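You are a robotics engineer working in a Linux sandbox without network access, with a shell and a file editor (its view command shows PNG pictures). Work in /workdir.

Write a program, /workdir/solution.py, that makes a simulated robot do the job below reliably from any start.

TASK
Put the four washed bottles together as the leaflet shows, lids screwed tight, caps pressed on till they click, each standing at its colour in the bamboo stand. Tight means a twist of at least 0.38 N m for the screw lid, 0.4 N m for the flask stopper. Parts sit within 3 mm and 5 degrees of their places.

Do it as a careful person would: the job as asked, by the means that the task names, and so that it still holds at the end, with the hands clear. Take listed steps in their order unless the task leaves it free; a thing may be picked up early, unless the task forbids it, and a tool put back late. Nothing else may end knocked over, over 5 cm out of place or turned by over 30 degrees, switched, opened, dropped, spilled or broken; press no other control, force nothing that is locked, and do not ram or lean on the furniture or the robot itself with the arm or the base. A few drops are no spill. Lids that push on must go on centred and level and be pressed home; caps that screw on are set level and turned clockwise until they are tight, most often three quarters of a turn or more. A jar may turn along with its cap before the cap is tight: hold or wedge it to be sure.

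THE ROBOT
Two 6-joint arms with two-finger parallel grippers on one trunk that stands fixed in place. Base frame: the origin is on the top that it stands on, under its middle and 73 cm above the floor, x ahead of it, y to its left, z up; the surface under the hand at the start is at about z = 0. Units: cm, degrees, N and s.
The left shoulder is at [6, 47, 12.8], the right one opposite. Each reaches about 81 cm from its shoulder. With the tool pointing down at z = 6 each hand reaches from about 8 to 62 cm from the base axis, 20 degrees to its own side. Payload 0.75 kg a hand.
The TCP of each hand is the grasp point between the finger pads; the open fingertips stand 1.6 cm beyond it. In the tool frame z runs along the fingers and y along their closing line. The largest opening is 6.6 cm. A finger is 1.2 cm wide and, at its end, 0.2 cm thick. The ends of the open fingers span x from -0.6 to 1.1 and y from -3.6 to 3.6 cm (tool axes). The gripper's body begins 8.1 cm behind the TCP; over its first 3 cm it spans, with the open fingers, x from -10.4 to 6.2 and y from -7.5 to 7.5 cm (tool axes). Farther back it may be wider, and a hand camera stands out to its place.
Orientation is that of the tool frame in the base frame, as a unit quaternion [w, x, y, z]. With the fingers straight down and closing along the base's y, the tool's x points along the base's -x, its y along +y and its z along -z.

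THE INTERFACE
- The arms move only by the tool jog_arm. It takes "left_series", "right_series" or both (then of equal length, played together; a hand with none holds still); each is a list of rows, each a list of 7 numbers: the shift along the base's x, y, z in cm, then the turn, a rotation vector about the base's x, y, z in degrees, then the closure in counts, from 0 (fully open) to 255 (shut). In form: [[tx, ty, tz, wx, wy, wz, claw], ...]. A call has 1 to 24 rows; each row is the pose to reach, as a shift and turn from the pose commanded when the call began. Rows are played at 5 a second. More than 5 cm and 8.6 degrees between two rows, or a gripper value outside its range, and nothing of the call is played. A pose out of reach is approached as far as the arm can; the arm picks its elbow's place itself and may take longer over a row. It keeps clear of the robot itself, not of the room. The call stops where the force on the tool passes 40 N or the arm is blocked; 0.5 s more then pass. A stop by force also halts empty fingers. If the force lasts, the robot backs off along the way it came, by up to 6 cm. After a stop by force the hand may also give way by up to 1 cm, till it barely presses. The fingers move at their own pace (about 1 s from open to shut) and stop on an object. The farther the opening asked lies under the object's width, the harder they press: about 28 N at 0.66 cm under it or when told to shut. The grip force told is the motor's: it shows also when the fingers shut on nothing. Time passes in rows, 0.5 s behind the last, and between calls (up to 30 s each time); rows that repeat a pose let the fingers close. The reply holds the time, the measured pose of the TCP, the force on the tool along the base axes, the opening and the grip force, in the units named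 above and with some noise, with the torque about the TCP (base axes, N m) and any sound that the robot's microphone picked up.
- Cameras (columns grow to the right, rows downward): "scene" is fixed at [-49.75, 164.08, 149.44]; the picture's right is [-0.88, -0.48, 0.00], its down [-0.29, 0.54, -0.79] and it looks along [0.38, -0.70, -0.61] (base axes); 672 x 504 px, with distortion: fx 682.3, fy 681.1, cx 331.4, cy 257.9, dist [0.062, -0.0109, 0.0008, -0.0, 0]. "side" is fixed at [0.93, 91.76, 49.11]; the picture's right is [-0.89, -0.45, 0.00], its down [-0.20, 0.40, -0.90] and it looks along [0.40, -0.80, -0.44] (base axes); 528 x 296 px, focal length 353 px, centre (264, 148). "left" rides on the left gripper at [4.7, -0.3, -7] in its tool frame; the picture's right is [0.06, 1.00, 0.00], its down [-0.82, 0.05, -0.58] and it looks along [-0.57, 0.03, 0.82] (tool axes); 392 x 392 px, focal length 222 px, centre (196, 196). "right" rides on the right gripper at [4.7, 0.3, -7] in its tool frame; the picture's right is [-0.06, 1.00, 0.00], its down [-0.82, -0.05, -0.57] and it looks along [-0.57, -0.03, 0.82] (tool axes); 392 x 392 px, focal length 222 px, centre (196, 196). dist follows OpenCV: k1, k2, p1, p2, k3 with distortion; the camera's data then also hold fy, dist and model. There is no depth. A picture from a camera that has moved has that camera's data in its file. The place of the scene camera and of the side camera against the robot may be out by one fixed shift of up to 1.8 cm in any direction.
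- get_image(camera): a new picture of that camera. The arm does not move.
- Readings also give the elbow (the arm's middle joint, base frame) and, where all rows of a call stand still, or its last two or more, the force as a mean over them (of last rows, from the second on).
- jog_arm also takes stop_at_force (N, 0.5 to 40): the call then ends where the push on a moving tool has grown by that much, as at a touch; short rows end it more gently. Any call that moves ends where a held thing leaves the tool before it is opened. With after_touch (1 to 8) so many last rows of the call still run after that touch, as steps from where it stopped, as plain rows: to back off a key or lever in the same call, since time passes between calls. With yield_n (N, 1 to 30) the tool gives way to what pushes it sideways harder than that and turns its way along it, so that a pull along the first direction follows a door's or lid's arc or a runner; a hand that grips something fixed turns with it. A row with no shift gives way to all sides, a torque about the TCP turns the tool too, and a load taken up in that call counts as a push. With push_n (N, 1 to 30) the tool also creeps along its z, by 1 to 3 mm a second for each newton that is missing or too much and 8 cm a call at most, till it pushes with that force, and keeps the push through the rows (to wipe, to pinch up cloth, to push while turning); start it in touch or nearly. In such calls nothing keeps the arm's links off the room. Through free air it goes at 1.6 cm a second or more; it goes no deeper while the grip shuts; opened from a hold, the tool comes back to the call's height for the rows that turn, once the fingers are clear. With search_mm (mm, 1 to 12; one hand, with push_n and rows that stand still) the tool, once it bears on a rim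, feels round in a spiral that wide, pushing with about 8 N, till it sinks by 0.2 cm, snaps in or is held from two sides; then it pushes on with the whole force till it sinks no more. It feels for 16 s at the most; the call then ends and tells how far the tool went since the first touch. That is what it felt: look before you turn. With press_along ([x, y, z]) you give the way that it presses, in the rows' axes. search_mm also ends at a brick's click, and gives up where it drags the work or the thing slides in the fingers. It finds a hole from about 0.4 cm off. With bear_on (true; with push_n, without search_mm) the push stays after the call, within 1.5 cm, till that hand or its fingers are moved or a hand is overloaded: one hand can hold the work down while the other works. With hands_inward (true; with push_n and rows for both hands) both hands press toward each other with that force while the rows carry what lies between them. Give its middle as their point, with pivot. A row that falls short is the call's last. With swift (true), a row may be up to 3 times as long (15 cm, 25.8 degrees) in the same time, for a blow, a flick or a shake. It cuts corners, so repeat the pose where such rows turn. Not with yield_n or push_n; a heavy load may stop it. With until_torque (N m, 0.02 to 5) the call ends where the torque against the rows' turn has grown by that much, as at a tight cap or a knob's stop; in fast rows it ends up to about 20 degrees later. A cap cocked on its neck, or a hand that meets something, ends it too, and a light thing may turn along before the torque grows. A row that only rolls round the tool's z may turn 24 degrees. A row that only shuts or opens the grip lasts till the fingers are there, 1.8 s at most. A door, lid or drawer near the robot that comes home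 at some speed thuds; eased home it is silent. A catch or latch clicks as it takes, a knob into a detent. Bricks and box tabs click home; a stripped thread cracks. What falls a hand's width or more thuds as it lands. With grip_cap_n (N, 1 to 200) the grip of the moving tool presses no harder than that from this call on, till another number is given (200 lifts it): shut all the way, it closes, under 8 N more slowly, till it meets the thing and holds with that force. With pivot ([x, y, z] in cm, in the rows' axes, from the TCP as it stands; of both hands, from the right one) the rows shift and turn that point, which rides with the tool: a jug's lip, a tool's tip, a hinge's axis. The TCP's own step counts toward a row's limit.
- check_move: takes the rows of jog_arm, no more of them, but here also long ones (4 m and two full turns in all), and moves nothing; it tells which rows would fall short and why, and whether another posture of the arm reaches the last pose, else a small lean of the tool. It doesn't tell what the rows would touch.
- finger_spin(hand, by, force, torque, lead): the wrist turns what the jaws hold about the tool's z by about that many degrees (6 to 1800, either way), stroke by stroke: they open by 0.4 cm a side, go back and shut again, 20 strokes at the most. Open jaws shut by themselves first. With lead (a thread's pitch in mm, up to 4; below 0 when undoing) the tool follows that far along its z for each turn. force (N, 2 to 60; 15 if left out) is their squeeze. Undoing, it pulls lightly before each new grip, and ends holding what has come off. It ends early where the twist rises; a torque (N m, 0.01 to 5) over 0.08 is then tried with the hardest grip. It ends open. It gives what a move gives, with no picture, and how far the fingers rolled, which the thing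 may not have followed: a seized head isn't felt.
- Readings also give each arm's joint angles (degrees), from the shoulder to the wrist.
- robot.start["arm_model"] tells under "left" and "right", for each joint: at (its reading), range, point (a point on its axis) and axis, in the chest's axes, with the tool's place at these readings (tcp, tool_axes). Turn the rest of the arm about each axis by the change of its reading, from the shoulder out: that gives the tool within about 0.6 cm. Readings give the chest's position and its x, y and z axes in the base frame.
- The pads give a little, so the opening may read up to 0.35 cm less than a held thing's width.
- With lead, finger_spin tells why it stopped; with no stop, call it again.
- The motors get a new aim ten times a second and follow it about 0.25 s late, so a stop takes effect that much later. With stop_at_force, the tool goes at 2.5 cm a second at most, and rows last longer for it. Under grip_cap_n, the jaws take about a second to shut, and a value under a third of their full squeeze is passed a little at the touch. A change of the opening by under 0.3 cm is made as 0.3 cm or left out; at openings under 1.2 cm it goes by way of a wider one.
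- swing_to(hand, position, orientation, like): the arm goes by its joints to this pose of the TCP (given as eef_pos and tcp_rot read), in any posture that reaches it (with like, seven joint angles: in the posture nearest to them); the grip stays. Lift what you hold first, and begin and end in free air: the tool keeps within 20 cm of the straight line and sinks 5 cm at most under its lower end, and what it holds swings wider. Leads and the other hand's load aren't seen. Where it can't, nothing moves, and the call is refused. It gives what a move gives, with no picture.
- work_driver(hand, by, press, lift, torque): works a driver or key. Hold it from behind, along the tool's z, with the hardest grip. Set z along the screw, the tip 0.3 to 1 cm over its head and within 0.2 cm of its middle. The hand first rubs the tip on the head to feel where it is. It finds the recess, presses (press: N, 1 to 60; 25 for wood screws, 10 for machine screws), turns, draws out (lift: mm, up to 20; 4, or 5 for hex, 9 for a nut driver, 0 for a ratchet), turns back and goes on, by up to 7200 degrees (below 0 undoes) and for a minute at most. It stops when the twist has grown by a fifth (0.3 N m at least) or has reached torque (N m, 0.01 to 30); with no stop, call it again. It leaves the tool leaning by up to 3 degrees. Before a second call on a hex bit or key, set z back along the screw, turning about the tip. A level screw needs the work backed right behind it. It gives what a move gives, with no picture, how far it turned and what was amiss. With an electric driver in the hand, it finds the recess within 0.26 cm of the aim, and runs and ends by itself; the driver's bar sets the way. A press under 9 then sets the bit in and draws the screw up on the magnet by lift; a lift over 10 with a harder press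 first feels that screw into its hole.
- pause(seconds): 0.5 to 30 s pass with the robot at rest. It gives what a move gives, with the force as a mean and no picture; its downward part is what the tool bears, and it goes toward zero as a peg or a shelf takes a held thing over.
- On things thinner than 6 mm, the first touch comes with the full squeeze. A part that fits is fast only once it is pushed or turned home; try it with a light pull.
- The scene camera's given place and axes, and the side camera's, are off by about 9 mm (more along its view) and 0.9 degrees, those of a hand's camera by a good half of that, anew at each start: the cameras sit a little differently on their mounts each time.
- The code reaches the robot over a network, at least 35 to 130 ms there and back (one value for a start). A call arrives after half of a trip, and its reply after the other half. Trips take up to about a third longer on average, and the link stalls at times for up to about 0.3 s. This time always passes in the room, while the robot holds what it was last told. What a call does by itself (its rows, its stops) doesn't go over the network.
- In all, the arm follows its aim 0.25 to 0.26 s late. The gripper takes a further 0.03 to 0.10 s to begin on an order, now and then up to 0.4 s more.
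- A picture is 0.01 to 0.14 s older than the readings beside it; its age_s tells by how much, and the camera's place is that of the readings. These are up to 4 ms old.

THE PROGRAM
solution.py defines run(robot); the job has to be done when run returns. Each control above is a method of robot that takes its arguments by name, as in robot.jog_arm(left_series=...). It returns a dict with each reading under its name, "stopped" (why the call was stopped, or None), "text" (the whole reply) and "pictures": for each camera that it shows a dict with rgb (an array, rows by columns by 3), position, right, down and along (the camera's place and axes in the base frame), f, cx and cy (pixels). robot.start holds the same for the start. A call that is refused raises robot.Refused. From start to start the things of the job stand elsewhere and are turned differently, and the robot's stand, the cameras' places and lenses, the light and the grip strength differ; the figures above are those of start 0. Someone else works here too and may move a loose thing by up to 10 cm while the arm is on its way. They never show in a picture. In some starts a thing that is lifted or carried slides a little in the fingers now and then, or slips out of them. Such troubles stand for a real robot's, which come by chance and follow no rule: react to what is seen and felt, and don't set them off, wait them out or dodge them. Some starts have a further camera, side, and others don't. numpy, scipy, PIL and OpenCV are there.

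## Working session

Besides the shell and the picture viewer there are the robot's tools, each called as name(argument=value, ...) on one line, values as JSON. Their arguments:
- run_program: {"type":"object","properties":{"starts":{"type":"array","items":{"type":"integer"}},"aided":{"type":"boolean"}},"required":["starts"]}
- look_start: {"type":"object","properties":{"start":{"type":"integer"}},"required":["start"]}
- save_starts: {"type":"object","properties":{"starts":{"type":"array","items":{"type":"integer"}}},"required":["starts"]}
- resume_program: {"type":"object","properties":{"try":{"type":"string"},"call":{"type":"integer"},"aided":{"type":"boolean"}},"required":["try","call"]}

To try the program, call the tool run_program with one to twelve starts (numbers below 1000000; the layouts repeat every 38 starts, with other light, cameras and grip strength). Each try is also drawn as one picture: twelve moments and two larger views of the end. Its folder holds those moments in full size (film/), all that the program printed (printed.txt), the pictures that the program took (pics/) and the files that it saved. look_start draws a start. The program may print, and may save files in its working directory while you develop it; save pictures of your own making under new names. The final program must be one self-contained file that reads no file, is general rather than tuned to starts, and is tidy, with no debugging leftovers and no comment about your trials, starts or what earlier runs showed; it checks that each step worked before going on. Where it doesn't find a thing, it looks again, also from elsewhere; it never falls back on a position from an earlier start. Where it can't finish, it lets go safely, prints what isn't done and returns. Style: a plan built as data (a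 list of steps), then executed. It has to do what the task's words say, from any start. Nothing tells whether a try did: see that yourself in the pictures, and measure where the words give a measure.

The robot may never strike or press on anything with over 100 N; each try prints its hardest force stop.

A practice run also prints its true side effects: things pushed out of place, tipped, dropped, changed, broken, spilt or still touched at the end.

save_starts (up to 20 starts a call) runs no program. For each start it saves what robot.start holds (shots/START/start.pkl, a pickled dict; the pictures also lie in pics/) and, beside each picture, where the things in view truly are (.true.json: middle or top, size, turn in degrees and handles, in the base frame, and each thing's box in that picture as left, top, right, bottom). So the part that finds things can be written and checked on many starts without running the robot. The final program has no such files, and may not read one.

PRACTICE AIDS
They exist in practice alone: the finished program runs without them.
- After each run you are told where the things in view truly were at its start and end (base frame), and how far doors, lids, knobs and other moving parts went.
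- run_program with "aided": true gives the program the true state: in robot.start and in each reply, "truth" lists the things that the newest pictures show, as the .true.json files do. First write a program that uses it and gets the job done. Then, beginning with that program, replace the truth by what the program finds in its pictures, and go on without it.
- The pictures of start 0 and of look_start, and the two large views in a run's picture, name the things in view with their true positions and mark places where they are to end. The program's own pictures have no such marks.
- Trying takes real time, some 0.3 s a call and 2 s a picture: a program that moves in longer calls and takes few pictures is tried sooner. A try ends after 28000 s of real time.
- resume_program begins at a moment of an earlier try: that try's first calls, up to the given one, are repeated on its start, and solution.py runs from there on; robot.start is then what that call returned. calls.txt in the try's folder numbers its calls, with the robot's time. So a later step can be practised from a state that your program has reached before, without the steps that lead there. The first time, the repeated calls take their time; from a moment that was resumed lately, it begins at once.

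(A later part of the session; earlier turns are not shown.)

```bash
cd /workdir; cat src/00_head.py src/20_things.py src/40_arm.py
```

```text
"""Puts the four washed bottles together in the bamboo stand, in the order of the leaflet.

Units are cm, degrees and N. Both hand cameras are calibrated on the things on the table, every
part is found and measured in their pictures, and each step is checked before the next begins.
"""
import math
import re
from dataclasses import dataclass, field, replace

import cv2
import numpy as np
from scipy.sparse import csr_matrix
from scipy.sparse.csgraph import dijkstra
from scipy.spatial.distance import cdist
from scipy.spatial.transform import Rotation


class Trouble(Exception):
    """A step did not go as it should."""


# --------------------------------------------------------------------------- the things and their shapes

def ring(radius, height, count, x=0.0, y=0.0):
    """Points and tangents of a level circle."""
    angle = (np.arange(count) + 0.5) * 2 * np.pi / count
    cos, sin = np.cos(angle), np.sin(angle)
    return np.c_[x + radius * cos, y + radius * sin, np.full(count, height)], np.c_[-sin, cos, np.zeros(count)]


def stroke(a, b, count, margin=0.15):
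    """Points and tangents of a straight edge."""
    a, b = np.array(a, float), np.array(b, float)
    return a + (b - a) * np.linspace(margin, 1 - margin, count)[:, None], np.tile(unit(b - a), (count, 1))


def joined(edges):
    return np.vstack([edge[0] for edge in edges]), np.vstack([edge[1] for edge in edges])


class Turned:
    """A solid of revolution: its outer profile and bore as (radius, height), and the circles that show."""

    def __init__(self, outer, bore=(), rings=(), grip=0.0):
        self.outer, self.bore, self.rings = np.array(outer, float), np.array(bore, float), list(rings)
        self.radius, self.height = self.outer.max(0)
        self.grip = grip  # how far down the fingertips reach when they take it
        self.width = 2 * self.radius_at(np.linspace(grip, self.height - 0.01, 20)).max()

    def radius_at(self, height):
        return np.interp(height, self.outer[:, 1] + 1e-6 * np.arange(len(self.outer)), self.outer[:, 0], 0, 0)

    def outline(self, eye, spacing):
        edges = [ring(r, z, int(np.clip(2 * np.pi * r / spacing, 10, 56))) for r, z in self.rings]
        bearing, away = math.atan2(eye[1], eye[0]), math.hypot(eye[0], eye[1])
        for (r0, z0), (r1, z1) in zip(self.outer, self.outer[1:]):
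            if z1 - z0 > max(0.45, 0.7 * abs(r1 - r0)):
                cosine = (r0 + (r1 - r0) / (z1 - z0) * (eye[2] - z0)) / max(away, 1e-6)
                count = int(np.clip((z1 - z0) * away / np.linalg.norm(eye - [0, 0, z0]) / spacing, 1, 14))
                for angle in bearing + np.array([-1, 1]) * math.acos(cosine) if abs(cosine) < 0.97 else ():
                    cos, sin = math.cos(angle), math.sin(angle)
                    edges.append(stroke([r0 * cos, r0 * sin, z0], [r1 * cos, r1 * sin, z1], count, 0.5 / count))
        return joined(edges)

    def hides(self, points, eye, margin):
        """Whether the solid, grown by margin, lies between these points and the eye."""
        ray = eye - points
        square = np.maximum((ray[:, :2] ** 2).sum(1), 1e-9)
        middle = -(points[:, :2] * ray[:, :2]).sum(1) / square
        half = np.sqrt(np.maximum(middle ** 2 - ((points[:, :2] ** 2).sum(1) - (self.radius + abs(margin)) ** 2) / square, 0))
        rise = np.where(np.abs(ray[:, 2]) < 1e-6, 1e-6, ray[:, 2])
        ends = np.sort(np.c_[(-margin - points[:, 2]) / rise, (self.height + margin - points[:, 2]) / rise], 1)
        first = np.maximum(np.maximum(middle - half, ends[:, 0]), 0)
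        last = np.minimum(np.minimum(middle + half, ends[:, 1]), 1)
        probe = points[:, None] + np.linspace(first, last, 26).T[:, 1:-1, None] * ray[:, None]
        radius, height = np.hypot(probe[..., 0], probe[..., 1]), np.clip(probe[..., 2], 1e-3, self.height - 1e-3)
        solid = radius < np.minimum(self.radius_at(height - 0.02 * (margin < 0)), self.radius_at(height)) + margin
        if len(self.bore) and margin < 0:
            solid &= radius > np.interp(height, self.bore[:, 1], self.bore[:, 0], -1) - margin
        return solid.any(1) & (last > first)


class StandShape:
    """The bamboo stand; x runs along it from the green hole to the yellow one."""
    HALF = np.array([18.5, 4.7])
    radius, height = 19.1, 3.4
    FLOOR, MARK_Y = 0.8, -3.745
    HOLES = {"green": (-13.5, 2.915), "blue": (-4.5, 3.015), "red": (4.5, 3.015), "yellow": (13.5, 2.815)}

    def hole(self, colour):
        return np.array([self.HOLES[colour][0], 0.31, self.FLOOR])

    def outline(self, eye, spacing):
        (length, width), top, edges = self.HALF, self.height, []
        for x, radius in self.HOLES.values():
            edges.append(ring(radius, top, 36, x, 0.31))
            points, tangents = ring(radius, 0.87, 22, x, 0.31)
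            mouth = points + (eye - points) * (top - 0.87) / max(eye[2] - 0.87, 3)
            seen = np.hypot(mouth[:, 0] - x, mouth[:, 1] - 0.31) < radius - 0.5
            edges.append((points[seen], tangents[seen]))
            for way in (-1, 1):
                y = self.MARK_Y + 0.54 * way
                edges.append(stroke((x - 2.195, y, top), (x + 2.195, y, top), 5))
                edges.append(stroke((x + 2.195 * way, -4.285, top), (x + 2.195 * way, -3.205, top), 2, 0.35))
        for way in (-1, 1):
            edges.append(stroke((-length, way * width, top), (length, way * width, top), 26, 0.06))
            edges.append(stroke((way * length, -width, top), (way * length, width, top), 8, 0.2))
        return joined(edges)

    def hides(self, points, eye, margin):
        if margin < 0:
            return np.zeros(len(points), bool)
        part = np.clip((self.height + margin - points[:, 2]) / np.maximum(eye[2] - points[:, 2], 1e-3), 0, 1)
        probe = points[:, None] + (part[:, None] * np.linspace(0, 1, 6))[..., None] * (eye - points)[:, None]
        return (np.abs(probe[..., :2]) < self.HALF + margin).all(-1).any(1) & (part > 0)


def bottle(radius, height, neck, bore):
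    """A bottle with a band round its middle, gripped by its neck."""
    band, shoulder = radius + 0.04, height - 2.28
    return Turned([(radius - 0.2, 0), (radius, 0.2), (radius, 6.9), (band, 6.9), (band, 11.1), (radius, 11.1),
                   (radius, shoulder), (neck, height - 1.65), (neck, height)], [(bore, 0.4), (bore, height)],
                  [(neck, height), (bore, height), (band, 6.9), (band, 11.1), (radius - 0.05, 0.05), (radius - 0.02, shoulder)],
                  grip=height - 1.3)


def basket(radius, height, foot, taper):
    """A tapered cup that hangs by its flange, and is gripped by it."""
    collar, bore, body, flange = radius - 0.26, radius - 0.55, radius - 0.35, height - 1.2
    return Turned([(foot, 0), (body, taper), (body, flange), (radius, flange), (radius, height - 1), (collar, height - 1),
                   (collar, height)], [(foot - 0.3, 0.3), (bore, taper), (bore, height)],
                  [(collar, height), (bore, height), (radius, height - 1), (radius, flange), (foot, 0)], grip=max(flange - 0.7, 0.85))


def plug(radius, height, body, foot):
    """An insert with a flat top, gripped by its knob."""
    flange, top = height - 1.6, height - 1.4
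    return Turned([(foot, 0), (body, 0.6), (body, flange), (radius, flange), (radius, top), (0.6, top), (0.6, height)], (),
                  [(0.57, height - 0.03), (radius, top), (radius, flange), (foot, 0)], grip=height - 1.15)


def lid(radius, height):
    top = height - 1.52
    return Turned([(radius, 0), (radius, top - 0.06), (radius - 0.06, top), (1.11, top), (1.11, height)],
                  [(0.79, 0), (0.79, height)], [(1.11, height), (0.79, height), (radius - 0.02, top - 0.02), (radius, 0)], grip=0.6)


class Cap(Turned):
    """A cylinder with a rounded top edge, of which only the far side shows as an outline."""

    def __init__(self, radius, height, rounding, grip):
        super().__init__([(radius, 0), (radius, height - rounding), (radius - rounding, height)], (), [(radius, 0)], grip)
        self.rounding = rounding

    def outline(self, eye, spacing):
        rim, tangents = ring(self.radius - self.rounding, self.height - self.rounding, int(np.clip(7 * self.radius / spacing, 12, 56)))
        normals = unit(np.cross(tangents, eye - rim))
        far = normals[:, 2] > 0
        return joined([super().outline(eye, spacing), ((rim + self.rounding * normals)[far], tangents[far])])


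class Ball(Turned):
    def __init__(self, radius, height):
        angles = np.radians([19, 50, 75, 105, 130, 161])
        super().__init__(np.c_[radius * np.sin(angles), (height / 2 - radius * np.cos(angles)).clip(0, height)], grip=0.9)

    def outline(self, eye, spacing):
        middle = self.height / 2 * UP
        away, way = np.linalg.norm(eye - middle), unit(eye - middle)
        across = unit(np.cross(way, [0.01, 0, 1]))
        frame, sunk = np.array([across, np.cross(way, across), way]), self.radius ** 2 / away
        points, tangents = ring(math.sqrt(self.radius ** 2 - sunk ** 2) + 0.01, sunk, int(np.clip(12 / spacing, 12, 48)))
        return middle + points @ frame, tangents @ frame


# name: colour, shape
PARTS = {
    "tea flask": ("red", bottle(2.9, 16.5, 2.1, 1.9)),
    "mixer bottle": ("blue", bottle(2.9, 15.0, 2.5, 2.25)),
    "infuser bottle": ("green", bottle(2.8, 16.0, 2.4, 2.15)),
    "filter bottle": ("yellow", bottle(2.7, 17.0, 2.3, 2.05)),
    "fruit basket": ("green", basket(2.35, 9.7, 1.68, 6.5)),
    "filter holder": ("yellow", basket(2.25, 8.2, 1.52, 5.5)),
    "blue lid": ("blue", lid(2.9, 4.4)),
    "green lid": ("green", lid(2.8, 4.6)),
    "yellow lid": ("yellow", lid(2.7, 4.6)),
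    "red cup": ("red", Cap(2.9, 3.5, 0.35, 1.0)),
    "strainer": ("blue", basket(2.45, 2.6, 1.75, 0.6)),
    "blue cap": ("blue", Cap(1.55, 1.9, 0.33, 0.5)),
    "green cap": ("green", Cap(1.55, 1.9, 0.33, 0.5)),
    "yellow cap": ("yellow", Cap(1.55, 1.9, 0.33, 0.5)),
    "stopper": ("black", Cap(2.5, 2.9, 0.15, 0.6)),
    "carbon filter": ("black", plug(1.9, 5.2, 1.5, 1.25)),
    "tea basket": ("plain", basket(2.05, 7.2, 1.35, 4.8)),
    "pip sieve": ("plain", plug(2.1, 2.5, 1.6, 1.38)),
    "wire ball": ("plain", Ball(1.9, 3.6)),
}


@dataclass(eq=False)
class Thing:
    name: str
    colour: str
    shape: object
    at: np.ndarray = None  # the middle of its foot; None until it is found
    axes: np.ndarray = field(default_factory=lambda: np.eye(3))
    base: "Thing" = None  # what it has been put on or into

    def bottle(self):
        """The lowest part of the stack that it belongs to."""
        return self.base.bottle() if self.base and self.base.base else self

    def top(self):
        return self.to_world([0, 0, self.shape.height])

    def to_world(self, points):
        return np.asarray(points) @ self.axes.T + self.at

    def to_own(self, points):
        return (np.asarray(points) - self.at) @ self.axes

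    def shift(self, step, pivot):
        """Moves it by a shift and a turn (six numbers) about pivot."""
        turn = spin(step[3:])
        self.at, self.axes = pivot + turn @ (self.at - pivot) + step[:3], turn @ self.axes


# --------------------------------------------------------------------------- driving an arm

class Arm:
    """One arm: its readings, and moves that allow for the friction in its soft joints."""

    def __init__(self, robot, side):
        self.robot, self.side, self.model = robot, side, Model(side)
        self.claw, self.held, self.heard = 0, None, set()
        self.read(robot.start)
        self.lag, self.lag_known = self.band(self.q, 0), False

    def read(self, reply):
        """Takes the readings of a reply; the joints are sharpened by the finer reading of the TCP."""
        def value(name):
            return np.array(reply[f"{self.side}_{name}"], float)

        told, rot = np.delete(value("joint angles"), 2), value("tcp_rot")
        weight = 1 / np.repeat([0.015, 0.08], 3)
        tcp, axes, slope = slopes(lambda q: forward(self.side, q), told)
        miss = difference(value("eef_pos"), Rotation.from_quat(np.roll(rot, -1)).as_matrix(), tcp, axes) * weight
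        slope = slope * weight[:, None]
        self.q = told + np.linalg.solve(slope.T @ slope + np.eye(6) / 0.035 ** 2, slope.T @ miss)
        self.width, self.squeeze = float(value("gripper_width")), float(value("finger_force"))
        self.force, self.torque = value("contact_force"), value("torque")
        self.stopped, self.text = reply.get("stopped"), reply.get("text", "")
        self.heard.update(re.findall("[a-z]+", " ".join(re.findall("heard:(.*)", self.text))))

    def pose(self):
        return self.model.tool(self.q)[:2]

    def has_lost(self):
        return self.held is not None and self.width < self.held.thing.shape.width - 0.8

    def band(self, q, way):
        """By how much the command must lead each joint that moves this way (-1 to 1)."""
        lever = np.linalg.norm((forward(self.side, q)[3] - SHOULDER[self.side])[:2])
        middle = np.array([0, -0.027 * lever, -0.3, 0, -0.14, 0.05])
        return middle + way * np.array([0.18, 0.4 + 0.015 * lever, 0.45, 0.2, 0.28, 0.2])

    def play(self, path, **options):
        """Sends up to 24 joint vectors as the rows of one call. True if it ran to its end."""
        start, way, last = self.q, np.zeros(6), self.q
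        origin, origin_axes = forward(self.side, start + self.lag)[:2]
        rows, at, at_axes = [], origin, origin_axes
        for q in path:
            way, last = np.clip(way + (q - last) / np.array([.2, .1, .12, .3, .3, .3]), -1, 1), q
            aim = q + self.band(q, way)
            tcp, axes = forward(self.side, aim)[:2]
            step = difference(tcp, axes, at, at_axes)
            pieces = int(max(np.linalg.norm(step[:3]) / 4.9, np.linalg.norm(step[3:]) / 8.4)) + 1
            for part in np.arange(1, pieces + 1) / pieces:
                rows.append(difference(at + step[:3] * part, spin(step[3:] * part) @ at_axes, origin, origin_axes))
            at, at_axes = tcp, axes
        self.jog(rows[:24], **options)
        if self.stopped or options or len(rows) > 24:
            self.forget_lag(start)
        else:
            self.learn_lag(aim - self.q, way, start)
        return not self.stopped

    def jog(self, rows, **options):
        series = [[float(x) for x in row] + [int(self.claw)] for row in rows]
        try:
            self.read(self.robot.jog_arm(**{self.side + "_series": series}, **options))
        except self.robot.Refused as refusal:
            raise Trouble(f"a move of the {self.side} arm was refused: {refusal}") from refusal

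    def forget_lag(self, start):
        self.lag, self.lag_known = self.band(self.q, np.clip((self.q - start) / 0.5, -1, 1) * 0.5), False

    def learn_lag(self, lag, way, start):
        moved = (np.abs(way) > 0.9) & (np.abs(self.q - start) > 0.15)
        far = np.abs(self.q - start).max() > 15 or not self.lag_known
        usual = self.band(self.q, way)
        gain = np.where(moved, 0.8 if far else np.array([.4, .8, .5, .4, .4, .4]), np.array([.3, 0, 0, .3, .3, .3]))
        self.lag = np.clip(lag + gain * (usual - lag), self.band(self.q, -1) - 0.15, self.band(self.q, 1) + 0.15)
        self.lag_known = True

    def follow(self, corners, pace=3.4):
        """Goes by straight lines in joint space through these corners, easing in and out."""
        knots = np.vstack([self.q, *corners])
        dense = np.vstack([np.linspace(a, b, 25)[:-1] for a, b in zip(knots, knots[1:])] + [knots[-1]])
        tcp, axes = forward(self.side, dense)[:2]
        turned = np.linalg.norm(spin_of(axes[1:] @ np.swapaxes(axes[:-1], 1, 2)), axis=1)
        cost = np.max([np.linalg.norm(np.diff(tcp, axis=0), axis=1) / pace, turned / (2.1 * pace),
                       np.abs(np.diff(dense, axis=0)).max(1) / (2.6 * pace)], axis=0)
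        along = np.r_[0, np.cumsum(cost)]
        ease = min(1.5, along[-1])
        count = int(math.ceil(along[-1] + ease + 1e-6))
        speed = np.minimum(np.minimum(np.arange(1, count + 1), np.arange(count, 0, -1)) / 2.5, 1)
        marks = np.cumsum(speed) / speed.sum() * along[-1]
        path = np.stack([np.interp(marks, along, dense[:, j]) for j in range(6)], 1)
        return all(self.play(piece) for piece in np.array_split(path, math.ceil(count / 21)))

    def reach(self, point, goal, axes, pace=2.5):
        """Takes a point of the tool frame along a straight line to goal."""
        tcp, now = self.pose()
        at, q, corners = tcp + now @ point, self.q, []
        turn = spin_of(axes @ now.T)
        count = int(max(np.linalg.norm(goal - at) / 3, np.linalg.norm(turn) / 15)) + 1
        for part in np.arange(1, count + 1) / count:
            q = self.model.refine(q, point, at + (goal - at) * part, spin(turn * part) @ now)
            corners.append(q)
        return self.follow(corners, pace)

    def settle(self, point, goal, axes, within=0.08, height=0.15, tries=7):
        """Corrects until a point of the tool frame is at goal; the last bit is left to the wrist."""
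        for _ in range(tries):
            tcp, now = self.pose()
            miss = difference(goal, axes, tcp + now @ point, now)
            side, level = np.linalg.norm(miss[:2]), np.linalg.norm(miss[3:5])
            if side < within and abs(miss[2]) < height and level < 1.0:
                return True
            if side < 0.25 and abs(miss[2]) < height and level < 0.7:
                def pose_of(q):
                    at, tool = self.model.tool(q)[:2]
                    return at + tool @ point, tool

                slope = slopes(pose_of, self.q)[2][:2, 3:5]
                q = self.q.copy()
                q[3:5] += np.linalg.solve(slope.T @ slope + 0.002 * np.eye(2), slope.T @ miss[:2])
            else:
                q = self.model.refine(self.q, point, goal, axes)
            if not self.play([q]):
                break
        return False

    def set_width(self, width, **options):
        self.claw = int(round(255 * (1 - np.clip(width, 0, OPEN) / OPEN)))
        self.jog([np.zeros(6)], **options)
```

```bash
cd /workdir; cat src/50_plan.py src/60_eyes.py
```

```text
# --------------------------------------------------------------------------- keeping clear of things

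# Balls (x, y, z, radius) in the tool frame that cover one finger, measured from its pad, and the gripper's body.
FINGER = np.array([[.22, .1, 1.2, .55], [.1, .45, .2, .9], [0, .9, -1.5, 1.5], [-.2, 1.4, -4, 2.3], [0, 1.5, -6.6, 2.6]])
BODY = np.array([[0, -5.4, -9.8, 2.6], [0, -2, -9.8, 2.8], [0, 2, -9.8, 2.8], [0, 5.4, -9.8, 2.6], [4.2, 0, -8.9, 2.5],
                 [4, 0, -12, 2.7], [0, 0, -13.5, 4], [0, 0, -17.5, 4.2], [0, 0, -21, 4.6], [-4.5, 0, -12.5, 3],
                 [-8, -2, -12.5, 3], [-8, 2, -12.5, 3], [-8, -2, -15.5, 3], [-8, 2, -15.5, 3]])
# Upright cylinders (x, y, radius, height) of the robot itself: the camera post and the arms' feet.
TRUNK = [(-1, -1.5, 6.5, 70)] + [(6, y, r, h) for y in (-47, 47) for r, h in ((10, 2.5), (6, 16))]
# The robot keeps this box round its gripper's body out of these cylinders round its shoulders.
CASE = np.array([(x, y, -9.5) for x in (6.2, -2, -10.4) for y in (-7.5, -3.75, 0, 3.75, 7.5)])
GUARDS = [(6, y, 8, 20) for y in (-47, 47)]
LEVER = np.array([0.8, 0.8, 0.6, 0.3, 0.35, 0.15])  # about how far the hand moves with a degree of each joint


@dataclass
class Hold:
    """A thing in the fingers and its pose in the tool frame."""
    thing: Thing
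    at: np.ndarray
    axes: np.ndarray
    share: float  # of its outline that was found in the last picture

    @classmethod
    def of(cls, thing, tcp, tool, share=0.85):
        return cls(thing, (thing.at - tcp) @ tool, tool.T @ thing.axes, share)

    def upright(self, tool):
        """The tool axes nearest to these with which the thing is upright."""
        return spin(np.degrees(np.cross(tool @ self.axes[:, 2], UP))) @ tool

    def carry(self, tcp, tool):
        self.thing.at, self.thing.axes = tcp + tool @ self.at, tool @ self.axes

    def balls(self):
        shape = self.thing.shape
        points = np.vstack([ring(max(shape.radius_at(z) - 0.3, 0), z, 7)[0]
                            for z in np.linspace(0.35, shape.height - 0.35, int(shape.height / 3) + 2)])
        return np.c_[points @ self.axes.T + self.at, np.full(len(points), 0.35)]


def outside(*gaps):
    """Distance from a convex body, given how far a point lies beyond each of its faces."""
    gaps = np.stack(np.broadcast_arrays(*gaps))
    return np.linalg.norm(np.maximum(gaps, 0), axis=0) + np.minimum(gaps.max(0), 0)


def arm_balls(model, q, width, hold=None):
    """Centres (poses x balls x 3) and radii of the balls that cover an arm; the last seven are its links."""
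    fingers = [FINGER * [1, way, 1, 1] + [0, way * width / 2, 0, 0] for way in (-1, 1)]
    balls = np.vstack(fingers + [BODY] + ([hold.balls()] if hold else []))
    tcp, axes, elbow, wrist = model.tool(np.atleast_2d(q))
    links = [wrist + (elbow - wrist) * part for part in (0.2, 0.4, 0.6, 0.8, 1)]
    links += [elbow + (SHOULDER[model.side] - elbow) * part for part in (0.25, 0.5)]
    centres = np.concatenate([balls[:, :3] @ np.swapaxes(axes, 1, 2) + tcp[:, None], np.stack(links, 1)], 1)
    return centres, np.r_[balls[:, 3], np.full(7, 4.5)]


class Room:
    """What stands on the table, and ways for an arm between it all."""

    def __init__(self, arms, things):
        self.arms, self.things = arms, things
        self.leaflet = None  # the middle of its lower edge, and its axes with x pointing behind it
        self.clutter = []  # upright cylinders round whatever else was seen
        self.span = (-57.0, 57.0)
        self.rng = np.random.default_rng(1)

    def standing(self):
        held = [arm.held.thing for arm in self.arms if arm.held]
        return [thing for thing in self.things if thing.at is not None and thing not in held]

    def add_clutter(self, cloud):
        """Marks groups of spots above the table that belong to nothing known."""
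        cloud = cloud[(cloud[:, 2] > 1.5) & (cloud[:, 2] < 18) & (cloud[:, 0] > 45) & (cloud[:, 0] < 78) & (np.abs(cloud[:, 1]) < 75)]
        cloud = cloud[np.abs((cloud - self.leaflet[0]) @ self.leaflet[1][:, 1]) > 21]
        cloud = cloud[self.distance(cloud) > 2.5] if len(cloud) else cloud
        cloud = cloud[(np.linalg.norm(cloud[:, None] - cloud, axis=-1) < 3).sum(1) > 5]
        for x, y, z in cloud[np.argsort(-cloud[:, 2])]:
            if self.from_posts(np.array([x, y, z]), self.clutter) > 0:
                self.clutter.append((x, y, 1.5, z + 1))

    def behind_leaflet(self, points):
        if self.leaflet is None:
            return np.full(points.shape[:-1], 99.0)
        depth, along, height = np.moveaxis((points - self.leaflet[0]) @ self.leaflet[1], -1, 0)
        return outside(np.abs(along) - 21.5, np.maximum(height * 0.5 - depth * 0.866, height - 27), depth - 24)

    def bodies(self, ignore=()):
        """Sets of points whose hulls cover all that is known to be in the way of a look at the table."""
        bodies = [hull_points(thing) for thing in self.things if thing.at is not None and thing not in ignore]
        bodies += [post_points(*post) for post in TRUNK]
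        if self.leaflet is not None:
            side = [(-0.8, 0), (15, 27.5), (24, 0)]
            bodies.append([(x, y, z) for x, z in side for y in (-22, 22)] @ self.leaflet[1].T + self.leaflet[0])
        return bodies

    def free_places(self, middle, reach, spacing, ignore=()):
        """A grid of the places on the table, round middle, where a thing could stand."""
        steps = np.arange(-reach, reach + 0.01, spacing)
        places = np.stack(np.meshgrid(middle[0] + steps, middle[1] + steps, [0.0]), -1).reshape(-1, 3)
        away = np.min([np.linalg.norm(places[:, :2] - shoulder[:2], axis=1) for shoulder in SHOULDER.values()], 0)
        places = places[(places[:, 0] > -4) & (places[:, 0] < 77) & (np.abs(places[:, 1]) < 85) & (away < 76)]
        return places[np.minimum(self.distance(places + UP, ignore), self.from_posts(places + UP, TRUNK)) > 1]

    def distance(self, points, ignore=()):
        """From points to the nearest thing on the table."""
        nearest = self.behind_leaflet(points)
        low, high = points.reshape(-1, 3).min(0) - 6, points.reshape(-1, 3).max(0) + 6
        for thing in self.standing():
            shape = thing.shape
            if thing in ignore or np.linalg.norm(np.clip(thing.at, low, high) - thing.at) > shape.radius + shape.height:
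                continue
            x, y, z = np.moveaxis(thing.to_own(points), -1, 0)
            level = np.abs(z - shape.height / 2) - shape.height / 2
            if isinstance(shape, StandShape):
                nearest = np.minimum(nearest, outside(np.abs(x) - shape.HALF[0], np.abs(y) - shape.HALF[1], level))
            else:
                nearest = np.minimum(nearest, outside(np.hypot(x, y) - shape.radius, level))
        return np.minimum(nearest, self.from_posts(points, self.clutter))

    @staticmethod
    def from_posts(points, posts):
        if not len(posts):
            return np.full(points.shape[:-1], 99.0)
        x, y, radius, height = np.transpose(posts)
        points = points[..., None]
        return outside(np.hypot(points[..., 0, :] - x, points[..., 1, :] - y) - radius, points[..., 2, :] - height).min(-1)

    def clearance(self, arm, q, width=None, hold=None, ignore=(), floor=0.0):
        """For each pose, the least gap between the arm (with what it holds) and the room."""
        centres, radii = arm_balls(arm.model, q, arm.width if width is None else width, hold)
        gaps = self.distance(centres, [*ignore, hold.thing] if hold else ignore)
        gaps = np.min([gaps, centres[..., 2] - floor, 81 - centres[..., 0],
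                       centres[..., 1] - self.span[0] + 5, self.span[1] + 5 - centres[..., 1]], 0)
        gaps[:, :-7] = np.minimum(gaps[:, :-7], self.from_posts(centres[:, :-7], TRUNK))
        tcp, axes = arm.model.tool(np.atleast_2d(q))[:2]
        return np.minimum((gaps - radii).min(1), self.from_posts(CASE @ np.swapaxes(axes, 1, 2) + tcp[:, None], GUARDS).min(1))

    def apart(self, arm, q):
        """For each pose, the least gap to the other arm."""
        other = self.arms[1 - self.arms.index(arm)]
        centres, radii = arm_balls(arm.model, q, arm.width, arm.held)
        theirs, sizes = arm_balls(other.model, other.q, other.width, other.held)
        if np.abs(centres[..., 1] - theirs[0, :, 1].mean()).min() > 35:
            return np.full(len(centres), 99.0)
        return (np.linalg.norm(centres[:, :, None] - theirs[0], axis=-1) - radii[:, None] - sizes).min((1, 2)) - 1

    def waypoints(self, arm, start, goal, count):
        """Poses that a way from start to goal may lead through: over its ends, near them, and all over the table."""
        rng, side, ends = self.rng, arm.side, arm.model.tool(np.array([start, goal]))[0]
        kind, end = rng.random(count), rng.integers(2, size=count)
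        blend = np.where(kind < 0.25, end, rng.uniform(-0.4, 1.4, count).clip(0, 1))
        tcp, tools = arm.model.tool(start + (goal - start) * blend[:, None])[:2]
        points = ends[end] + rng.normal(size=(count, 3)) * (rng.uniform(0, 9, count) * (kind > 0.05))[:, None]
        points[:, 2] = ends[end, 2] + 22 * rng.random(count) ** 1.5
        far = kind > 0.5
        points[far] = (ends[0] + (ends[1] - ends[0]) * rng.random((count, 1)) + rng.normal(size=(count, 3)) * 11)[far]
        points[far, 2] = rng.uniform(ends[:, 2].min(), 40, far.sum())
        tools = about(2, heading(side, points) - heading(side, tcp) + far * rng.normal(size=count) * 10) @ tools
        if arm.held:
            tools = arm.held.upright(arm.held.upright(tools))
        else:
            tools[kind > 0.7] = tool_axes(heading(side, points), rng.uniform(0, 40, count))[kind > 0.7]
        q = arm.model.joints(points, tools)
        return q[in_range(q)]

    def route(self, arm, goal, margin, effort):
        """Corners of a way in joint space from where the arm is to goal, or None."""
        start, hold = arm.q, arm.held
        ends, end_axes = arm.model.tool(np.array([start, goal]))[:2]

        def gaps(q):
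            return np.minimum(self.clearance(arm, q, hold=hold), self.apart(arm, q))

        def is_clear(q):
            tcp, axes = arm.model.tool(q)[:2]
            needed = (slack + 0.3 * np.linalg.norm(tcp[:, None] - ends, axis=-1)).min(1).clip(None, margin)
            upright = (axes @ hold.axes)[:, 2, 2] > min(0.975, (end_axes @ hold.axes)[:, 2, 2].min() - 0.01) if hold else True
            return (gaps(q) >= needed) & upright

        def passable(pairs):
            lines = [np.linspace(a, b, int(np.linalg.norm((a - b) * LEVER) / 1.6) + 3)[1:-1] for a, b in pairs]
            return np.logical_and.reduceat(is_clear(np.vstack(lines)), np.cumsum([0] + [len(line) for line in lines[:-1]]))

        slack = gaps(np.array([start, goal])) - 0.15
        if passable([(start, goal)])[0]:
            return [goal]
        nodes = self.waypoints(arm, start, goal, effort)
        nodes = np.vstack([start, goal, nodes[is_clear(nodes)]])
        lengths = cdist(nodes * LEVER, nodes * LEVER)
        linked = lengths <= np.sort(lengths, 1)[:, min(16, len(nodes) - 1), None]
        linked[:2] = lengths[:2] <= np.sort(lengths[:2], 1)[:, min(50, len(nodes) - 1), None]
        graph, passed = csr_matrix(np.triu(linked | linked.T, 1) * (lengths + 1) ** 1.2), set()
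        for _ in range(effort // 5):
            before = dijkstra(graph, directed=False, indices=0, return_predecessors=True)[1]
            if before[1] < 0:
                return None
            way = [1]
            while way[0]:
                way.insert(0, before[way[0]])
            links = [link for link in map(tuple, np.sort(np.c_[way[:-1], way[1:]], 1)) if link not in passed]
            for link, good in zip(links, passable(nodes[np.array(links)]) if links else ()):
                if good:
                    passed.add(link)
                else:
                    graph[link] = np.inf
            if passed.issuperset(links):
                corners = []
                while len(way) > 1:
                    way = way[1 + np.flatnonzero(passable([(nodes[way[0]], nodes[k]) for k in way[1:]]) | np.eye(len(way) - 1, dtype=bool)[0])[-1]:]
                    corners.append(nodes[way[0]])
                return corners
        return None
# --------------------------------------------------------------------------- looking round

# Hand poses as (heading inwards, distance from the shoulder, height, tilt) from which the table is searched.
PARKED = (0, 18, 33, 0)
FIRST_LOOKS = [(-14, 19, 33, -3), (18, 19, 33, -3), (50, 19, 33, -3), (85, 22, 33, -3), (62, 40, 32, 5), (32, 40, 32, 5),
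               (0, 40, 32, 5)]
MORE_LOOKS = [(-20, 30, 30, 0), (14, 47, 31, 10), (16, 30, 27, -8), (46, 30, 27, -8), (75, 32, 27, -5), (78, 46, 29, 8),
              (105, 24, 33, -3), (68, 16, 30, -8), (-40, 17, 32, -5)]
# Tool tilt, turn and roll for the looks at the stand that calibrate the wrist.
STAND_LOOKS = [(15, 0, 0), (10, 0, 45), (25, -35, 0), (38, -12, -15), (25, 25, 30)]
# How far a thing may have sunk (cm) and swung (degrees) in the fingers.
SLIDES = [(0, 0), (0.3, 0), (0.6, 0), (1.0, 0), (0, 6), (0, -6), (0.3, 12), (0.3, -12)]
SCREWED = ("yellow lid", "blue lid", "green lid", "stopper")


class Workplace:
    """The two arms and the table as far as it is known, with safe moves and ways to look at things."""

    def __init__(self, robot):
        self.robot = robot
        self.arms = [Arm(robot, side) for side in SIDES]
        self.stand = Thing("stand", "wood", StandShape())
        self.parts = {name: Thing(name, colour, shape) for name, (colour, shape) in PARTS.items()}
        self.room = Room(self.arms, [self.stand, *self.parts.values()])
        self.rng = np.random.default_rng(0)
        self.stand_shots = []

    def note(self, *words):
        """For what is worth knowing about a step."""

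    @staticmethod
    def polar(arm, inward, distance, height, tilt):
        yaw = SIDES[arm.side] * inward
        return arm.model.joints(SHOULDER[arm.side] * [1, 1, 0] + about(2, yaw) @ [distance, 0, height], tool_axes(yaw, tilt))

    @staticmethod
    def aimed(arm, target, yaw, tilt, roll, height):
        """Joints from which the camera has target well in view, or None."""
        for more in range(0, 40, 5):
            axes = tool_axes(yaw, tilt + more, roll)
            ray, lens = axes @ about(1, -13) @ UP, axes @ arm.model.lens
            q = arm.model.joints(target + ray * (height + lens[2] - target[2]) / ray[2] - lens, axes)
            if in_range(q) and q[2] > 35:
                return q
        return None

    def check(self, arm):
        if arm.has_lost():
            raise Trouble(f"the {arm.held.thing.name} slipped out of the fingers")
        if arm.stopped:
            raise Trouble(f"the {arm.side} arm was stopped: {arm.stopped}")

    def go(self, arm, q):
        """Takes an arm round everything to these joint readings, with the other one out of its way."""
        for other in self.arms:
            if other is not arm and np.abs(other.q - self.polar(other, *PARKED)).max() > 5:
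                self.travel(other, self.polar(other, *PARKED))
        self.travel(arm, q)

    def travel(self, arm, q):
        for margin, effort in ((1.8, 600), (1.8, 1500), (1.2, 1500), (0.8, 2000)):
            corners = self.room.route(arm, q, margin, effort)
            if corners:
                arm.follow(corners, 3.4 if margin > 1.5 else 2.0)
                return self.check(arm)
        raise Trouble(f"no free way for the {arm.side} arm")

    def look(self, arm):
        shot = Shot(arm, self.robot.get_image(camera=arm.side)["pictures"][arm.side])
        if arm.held:
            arm.held.carry(*arm.model.tool(shot.q)[:2])
        return shot

    def tour(self, arm, poses):
        """Pictures from these poses, all of them high above the table."""
        shots = []
        for q in poses:
            if q is not None and in_range(q):
                arm.follow([q])
                self.check(arm)
                shots.append(self.look(arm))
        return shots

    def survey(self):
        """Calibrates both arms on the stand, then finds the leaflet and all the parts."""
        for arm in self.arms:
            offset = arm.pose()[0] - SHOULDER[arm.side]
            inward = SIDES[arm.side] * heading(arm.side, arm.pose()[0])
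            arm.follow([self.polar(arm, inward, min(math.hypot(*offset[:2]), 30), 33, 0), self.polar(arm, *PARKED)])
        shots = [shot for arm in self.arms for shot in self.calibrate(arm)]
        cloud = point_cloud(shots)
        self.room.leaflet = find_leaflet(cloud, self.stand, self.rng)
        if self.room.leaflet is None:
            self.room.leaflet = self.stand.at + [9, 0, 0], np.eye(3)
        self.search(shots, self.room.free_places([36, 0], 85, 1.0))
        adjust(shots, self.room.standing(), (4, 2.5, 1.5))
        self.search(shots, self.room.free_places([36, 0], 85, 1.0))
        self.search_table(MORE_LOOKS)
        self.room.add_clutter(cloud)

    def calibrate(self, arm):
        shots, fitted, sign = self.tour(arm, [self.polar(arm, *pose) for pose in FIRST_LOOKS]), [], SIDES[arm.side]
        fit_mount(shots[:6])

        def learn(pictures):
            for shot in pictures:
                shot.eye, shot.axes = arm.model.camera(shot.q)
                if spot_stand(shot, self.stand, 3 if len(fitted) < 2 else 1.5, self.rng):
                    fitted.append(shot)
                    fit_arms(self.stand_shots + fitted, self.stand)

        learn(sorted(shots, key=lambda shot: -(shot.tint("wood") * shot.free).sum())[:3])
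        if not fitted:
            shots += self.tour(arm, [self.polar(arm, *pose) for pose in MORE_LOOKS[2:6]])
            learn(shots[-4:])
        if self.stand.at is None:
            raise Trouble("the stand was not found")
        middle = self.stand.top() - [0, 3 * sign, 0]
        nearer = self.tour(arm, [self.aimed(arm, middle, heading(arm.side, middle) + sign * turn, tilt, sign * roll, 29)
                                 for tilt, turn, roll in STAND_LOOKS])
        arm.follow([self.polar(arm, *PARKED)])
        learn(nearer)
        self.stand_shots += [shot for shot in fitted if shot.stray < 8]
        adjust(self.stand_shots, [self.stand], (2, 1.5))
        for shot in shots + nearer:
            if shot not in self.stand_shots:
                shot.eye, shot.axes = arm.model.camera(shot.q)
        return shots + nearer

    def missing(self):
        return [part for part in self.parts.values() if part.at is None]

    def search(self, shots, places):
        """Looks in these pictures for the parts whose place is not known, the larger ones first."""
        waiting = self.missing()
        bodies = self.room.bodies() if waiting else []
        views = [(shot, unexplained(shot, bodies)) for shot in shots if waiting]
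        while waiting:
            part, others = waiting[0], self.room.standing()
            place, quality = best_place(views, part, places, others)
            for rival in waiting[1:] if quality > 0.27 else ():
                if rival.colour == part.colour:
                    there, fits = best_place(views, rival, places[np.linalg.norm(places - place, axis=1) < 2.5], others)
                    if fits > quality + 0.03:
                        part, place, quality = rival, there, fits
            self.note("search", part.name, place, quality)
            waiting.remove(part)
            if quality > 0.27:
                part.at, part.axes = place, np.eye(3)
                views = [(shot, mask & unexplained(shot, [hull_points(part)])) for shot, mask in views]
                places = places[np.linalg.norm(places - place, axis=1) > part.shape.radius + 1.5]
                self.room.span = min(self.room.span[0], place[1] - 6), max(self.room.span[1], place[1] + 6)

    def search_table(self, poses):
        for arm in self.arms:
            if self.missing():
                self.go(arm, self.polar(arm, *PARKED))
                self.search(self.tour(arm, [self.polar(arm, *pose) for pose in poses]), self.room.free_places([36, 0], 85, 1.0))

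    def looks_at(self, target):
        """Yields pictures of a place, one after the other, from several sides and with either arm."""
        for arm in sorted(self.arms, key=lambda arm: np.linalg.norm(target - SHOULDER[arm.side])):
            for turn in (0, 35, -35):
                q = self.aimed(arm, target, heading(arm.side, target) + turn, 0, 0, 27)
                if q is not None and self.room.clearance(arm, q)[0] > 1.5:
                    self.go(arm, q)
                    yield self.look(arm)

    def find_again(self, part):
        """Searches for a part that is not where it was: round that place first, then everywhere."""
        near, part.at, part.base, shots = part.at, None, None, []
        for shot in () if near is None else self.looks_at(near * [1, 1, 0] + 3 * UP):
            shots.append(shot)
            self.search(shots, self.room.free_places(near, 16, 0.7))
            if part.at is not None:
                return
        self.search_table(FIRST_LOOKS)
        self.search_table(MORE_LOOKS)

    def rack(self):
        """The stand and all that is in it."""
        return [self.stand] + [part for part in self.parts.values() if part.base]

    def find_rack(self):
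        """Measures the stand anew, also if it has been moved."""
        for shot in self.looks_at(self.stand.top()):
            if self.measure(shot, self.stand, 2.0):
                return
            seen = replace(self.stand, at=None)
            if spot_stand(shot, seen, 0.5, self.rng):
                step, pivot = difference(seen.at, seen.axes, self.stand.at, self.stand.axes), self.stand.at.copy()
                for member in self.rack():
                    member.shift(step, pivot)
        raise Trouble("the stand is not seen")

    def measure(self, shot, thing, span):
        """Corrects the place of a standing thing, and of what is joined to it. False if it is not seen there."""
        others = [other for other in self.room.things if other.at is not None and other is not thing]
        probe = replace(thing)
        match = lock(shot, probe, others, span)
        freedom = np.diag([0.3, 0.3, 0.2, 0, 0, 1.0])[[0, 1, 2, 5] if thing is self.stand else [0, 1, 2]]
        count, share, _ = fit([shot], probe, others, freedom, reaches=(3, 2, 1.5))
        self.note("measure", thing.name, probe.at - thing.at, match, count, share, shot, probe)
        if match < 0.22 or count < 12 or share < 0.35:
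            return False
        step, pivot = difference(probe.at, probe.axes, thing.at, thing.axes), thing.at.copy()
        for member in self.rack() if thing in self.rack() else [thing]:
            member.shift(step * [1, 1, member is thing or thing.name not in SCREWED, 1, 1, 1], pivot)
        return True

    def measure_held(self, arm, shot):
        """Corrects how the held thing sits in the fingers, also where it has slid or swung."""
        thing, (tcp, tool) = arm.held.thing, arm.model.tool(shot.q)[:2]
        across, pivot = unit(np.cross(tool[:, 1], UP)), tcp + tool @ TIP
        freedom = np.array([[*across * 0.25, 0, 0, 0], [*tool[:, 1] * 0.08, 0, 0, 0], [0, 0, 0.25, 0, 0, 0],
                            [0, 0, 0, *tool[:, 1] * 2.5], [0, 0, 0, *across * 0.7]])
        best = replace(thing)
        share = fit([shot], best, [], freedom * 0.3, pivot, (2, 1.5))[1]
        needed = share + 0.07
        for sunk, swung in SLIDES if share < 0.88 * arm.held.share else ():
            probe = replace(thing)
            probe.shift(np.r_[-sunk * UP, swung * tool[:, 1]], pivot)
            lock(shot, probe, [], 0.3)
            found = fit([shot], probe, [], freedom, pivot, (4, 3, 2, 1.5))[1]
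            if found > needed:
                best, share, needed = probe, found, found + 0.01
        self.note("held", thing.name, (best.at - thing.at) @ tool, spin_of(best.axes @ thing.axes.T) @ tool, share, shot, best)
        if share > 0.35:
            thing.at, thing.axes = best.at, best.axes
            arm.held = Hold.of(thing, tcp, tool, share)
```

```bash
cd /workdir; cat src/70_hands.py
```

```text
# --------------------------------------------------------------------------- taking and carrying

TILTS = np.array([0, 8, 16, 24, 32, 40, 47])
TURNS = np.array([0, 15, -15, 30, -30, 45, -45, 60, -60, 75, -75, 90, -90, 120, -120])
HOVER = 5.0
DOWN = [0.0, 0.0, -1.0]


def grip_point(shape, tilt):
    """Where the point between the pads lies in a thing that is taken with this tilt."""
    return np.multiply.outer(shape.grip + 0.3 * np.cos(np.radians(tilt)) + 0.5 * np.sin(np.radians(tilt)), UP)


def opening(shape):
    return min(OPEN, shape.width + 2.2)


def way_out(axes):
    """The direction in which open fingers leave a thing: between straight up and back along the tool."""
    return unit(UP - axes[..., 2])


class Carrier(Workplace):
    """Takes parts from the table, and passes them from one arm to the other by a free spot."""

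    def __init__(self, robot):
        super().__init__(robot)
        self.failed_grips = []  # the arm, the place and the tool axes of each
        self.last_grip = None

    def grips(self, arm, part, foot, rise, ignore=()):
        """For each tilt, the cost and the axes of the best tool pose for a part that stands at foot.

        The part must also be able to rise from there by so much.
        """
        shape, ignore = part.shape, [part, *ignore]
        tilt, turn = (grid.ravel() for grid in np.meshgrid(TILTS, TURNS, indexing="ij"))
        axes = tool_axes(heading(arm.side, foot) + turn, tilt)
        tcp = foot + grip_point(shape, tilt) - axes @ TIP
        lifts = [0 * axes[:, 2], HOVER / 2 * way_out(axes), HOVER * way_out(axes), rise * UP]
        q = np.array([arm.model.joints(tcp + lift, axes) for lift in lifts])
        good = in_range(q).all(0) & (np.abs(q - q[0]).max((0, 2)) < 60) & (q[..., 2] > 30).all(0)
        costs = np.full(len(tilt), np.inf)
        if good.any():
            q = q[:, good]
            gap = self.room.clearance(arm, q.reshape(-1, 6), opening(shape), ignore=ignore, floor=-1.5).reshape(4, -1).min(0)
            costs[good] = (np.abs(tilt[good] - 8) / 14 + np.abs(turn[good]) / 70 + np.abs(q[0, :, 3]) / 40
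                           + np.maximum(55 - q[..., 2].min(0), 0) / 7 + np.maximum(20 - np.abs(q[..., 4]).min(0), 0) / 10
                           + np.maximum(2 - gap, 0) ** 2 + np.where(gap < 0.2, np.inf, 0))
        for tried_by, place, tried in self.failed_grips:
            if tried_by is arm and np.linalg.norm(place - foot) < 3:
                costs += 8 * (np.linalg.norm(spin_of(axes @ tried.T), axis=1) < 20)
        best = costs.reshape(len(TILTS), -1).argmin(1) + np.arange(len(TILTS)) * len(TURNS)
        return costs[best], axes[best]

    def carry_plan(self, part, foot, rise, ignore):
        """How to get a part to foot: an arm, its axes at the part and at the end, and a spot if it ends only halfway."""
        takes = [self.grips(arm, part, part.at, 3) for arm in self.arms]
        leaves = [self.grips(arm, part, foot, rise, ignore) for arm in self.arms]
        costs = np.array([take[0] + leave[0] for take, leave in zip(takes, leaves)])
        k, tilt = np.unravel_index(costs.argmin(), costs.shape)
        best = costs.min(), self.arms[k], takes[k][1][tilt], leaves[k][1][tilt], None
        for cost, spot in self.spots(part) if best[0] > 9 else ():
            between = [self.grips(arm, part, spot, 3) for arm in self.arms]
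            costs = np.array([take[0] + stop[0] for take, stop in zip(takes, between)])
            cost += 3 + costs.min() + min((stop[0] + leave[0]).min() for stop, leave in zip(between, leaves))
            if cost < best[0]:
                k, tilt = np.unravel_index(costs.argmin(), costs.shape)
                best = cost, self.arms[k], takes[k][1][tilt], between[k][1][tilt], spot
        self.note("plan", part.name, best[0], best[1].side, lean(best[2]), best[4])
        if best[0] == np.inf:
            raise Trouble(f"the {part.name} cannot be reached")
        return best[1:]

    def spots(self, part):
        """Free spots on the table, with a cost, where a part may be set down to be taken anew."""
        places = self.room.free_places([24, 0], 26, 1.0, [part])
        away = np.max([np.linalg.norm(places[:, :2] - shoulder[:2], axis=1) for shoulder in SHOULDER.values()], 0)
        room = np.minimum(self.room.distance(places + UP, [part]), self.room.from_posts(places, TRUNK) - 2) - part.shape.radius
        costs = np.maximum(4.5 - room, 0) ** 2 / 2 + np.maximum(away - 52, 0) / 6 + np.where(room < 1.3, np.inf, 0)
        spots = []
        while len(spots) < 7 and costs.min() < np.inf:
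            spots.append((costs.min(), places[costs.argmin()]))
            costs[np.linalg.norm(places - spots[-1][1], axis=1) < 4.5] = np.inf
        return spots

    def joints_for(self, arm, point, goal, axes):
        return arm.model.refine(arm.model.joints(goal - axes @ point, axes), point, goal, axes)

    def take(self, arm, part, axes):
        """Grips a part that stands on the table and lifts it. False if it was not where it was thought to be."""
        shape, inside = part.shape, grip_point(part.shape, lean(axes))
        self.last_grip = arm, part.at, axes
        self.get_clear(arm)
        if abs(arm.width - opening(shape)) > 0.3:
            arm.set_width(opening(shape))
        self.go(arm, self.joints_for(arm, TIP, part.at + inside + HOVER * way_out(axes), axes))
        if not self.measure(self.look(arm), part, 1.4):
            self.find_again(part)
            return False
        arm.reach(TIP, part.at + inside + (shape.height - shape.grip + 0.5).clip(0, 3) * way_out(axes), axes)
        arm.settle(TIP, part.at + inside + (shape.height - shape.grip + 0.5).clip(0, 3) * way_out(axes), axes, 0.2, 0.4, 3)
        arm.reach(TIP, part.at + inside, axes, 1.2)
        for _ in range(3):
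            self.check(arm)
            arm.settle(TIP, part.at + inside, axes, 0.12, 0.12, 4)
            if not self.measure(self.look(arm), part, 0.5):
                self.withdraw(arm)
                self.find_again(part)
                return False
            tcp, tool = arm.pose()
            if np.abs(part.at + inside - tcp - tool @ TIP).max() < 0.17:
                break
        if np.abs(part.at + inside - tcp - tool @ TIP).max() > 0.35:
            self.failed_grips.append(self.last_grip)
            self.withdraw(arm)
            return False
        arm.set_width(0)
        tcp, tool = arm.pose()
        self.note("gripped", part.name, arm.width, shape.width, (part.at + inside - tcp - tool @ TIP) @ tool)
        if abs(arm.width - shape.width + 0.1) > 0.7:
            raise Trouble(f"the fingers missed the {part.name}")
        arm.held = Hold.of(part, tcp, tool)
        arm.held.at[1] -= (arm.held.at + arm.held.axes @ inside)[1]
        arm.reach(TIP, tcp + tool @ TIP + 3 * UP, axes, 1.5)
        self.check(arm)
        self.measure_held(arm, self.look(arm))
        return True

    def withdraw(self, arm, distance=HOVER):
        tcp, tool = arm.pose()
        arm.reach(TIP, tcp + tool @ TIP + distance * way_out(tool), tool, 1.5)

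    def get_clear(self, arm):
        """Backs a hand off whatever it is close to; what it holds goes straight up."""
        for _ in range(6):
            if self.room.clearance(arm, arm.q, hold=arm.held)[0] > 0.6:
                break
            tcp, tool = arm.pose()
            arm.reach(TIP, tcp + tool @ TIP + 2 * (UP if arm.held else way_out(tool)), tool, 1.2)

    def free_hand(self, arm):
        """Gets a hand empty and clear of everything; a part that it still holds goes back to where it was taken."""
        if arm.has_lost():
            arm.held.carry(*arm.pose())
            arm.held = None
            self.withdraw(arm)
        elif arm.held:
            self.failed_grips.append(self.last_grip)
            self.get_clear(arm)
            self.set_down(arm, self.last_grip[1] * [1, 1, 0], self.last_grip[2])
        elif arm.claw == 255 and arm.width > 1:
            arm.set_width(OPEN)
            self.withdraw(arm)
        self.get_clear(arm)
        if arm.claw:
            arm.set_width(OPEN)

    def let_go(self, arm):
        """Opens the fingers and backs them off the part."""
        part, (tcp, tool) = arm.held.thing, arm.pose()
        arm.held.carry(tcp, tool)
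        arm.set_width(opening(part.shape))
        arm.held = None
        clear = tcp + tool @ TIP + HOVER * way_out(tool)
        arm.reach(TIP, clear, tool, 1.5)
        arm.settle(TIP, clear, tool, 0.8, 0.6, 3)

    def press(self, arm, force, rows=2, q=None):
        arm.play([arm.q if q is None else q] * rows, push_n=force, press_along=DOWN)
        self.check(arm)
        if arm.held:
            arm.held.carry(*arm.pose())

    def set_down(self, arm, spot, axes):
        """Stands the held part on the table."""
        part = arm.held.thing
        self.go(arm, self.joints_for(arm, arm.held.at, spot + 3 * UP, arm.held.upright(axes)))
        self.measure_held(arm, self.look(arm))
        arm.reach(arm.held.at, spot + 0.3 * UP, arm.held.upright(axes), 1.2)
        self.press(arm, 2)
        self.note("set down", part.name, part.at, lean(part.axes))
        self.let_go(arm)
        part.at, part.axes = part.at * [1, 1, 0], np.eye(3)
        if not self.measure(self.look(arm), part, 1.0):
            self.find_again(part)

    def fetch(self, part, foot, rise, ignore):
        """Gets a part into the hand that can put it at foot. Returns that arm and its axes there."""
        for _ in range(7):
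            if part.at is None:
                raise Trouble(f"the {part.name} was not found")
            arm, taking, leaving, spot = self.carry_plan(part, foot, rise, ignore)
            if self.take(arm, part, taking):
                if spot is None:
                    return arm, leaving
                self.set_down(arm, spot, leaving)
        raise Trouble(f"the {part.name} could not be taken")
```

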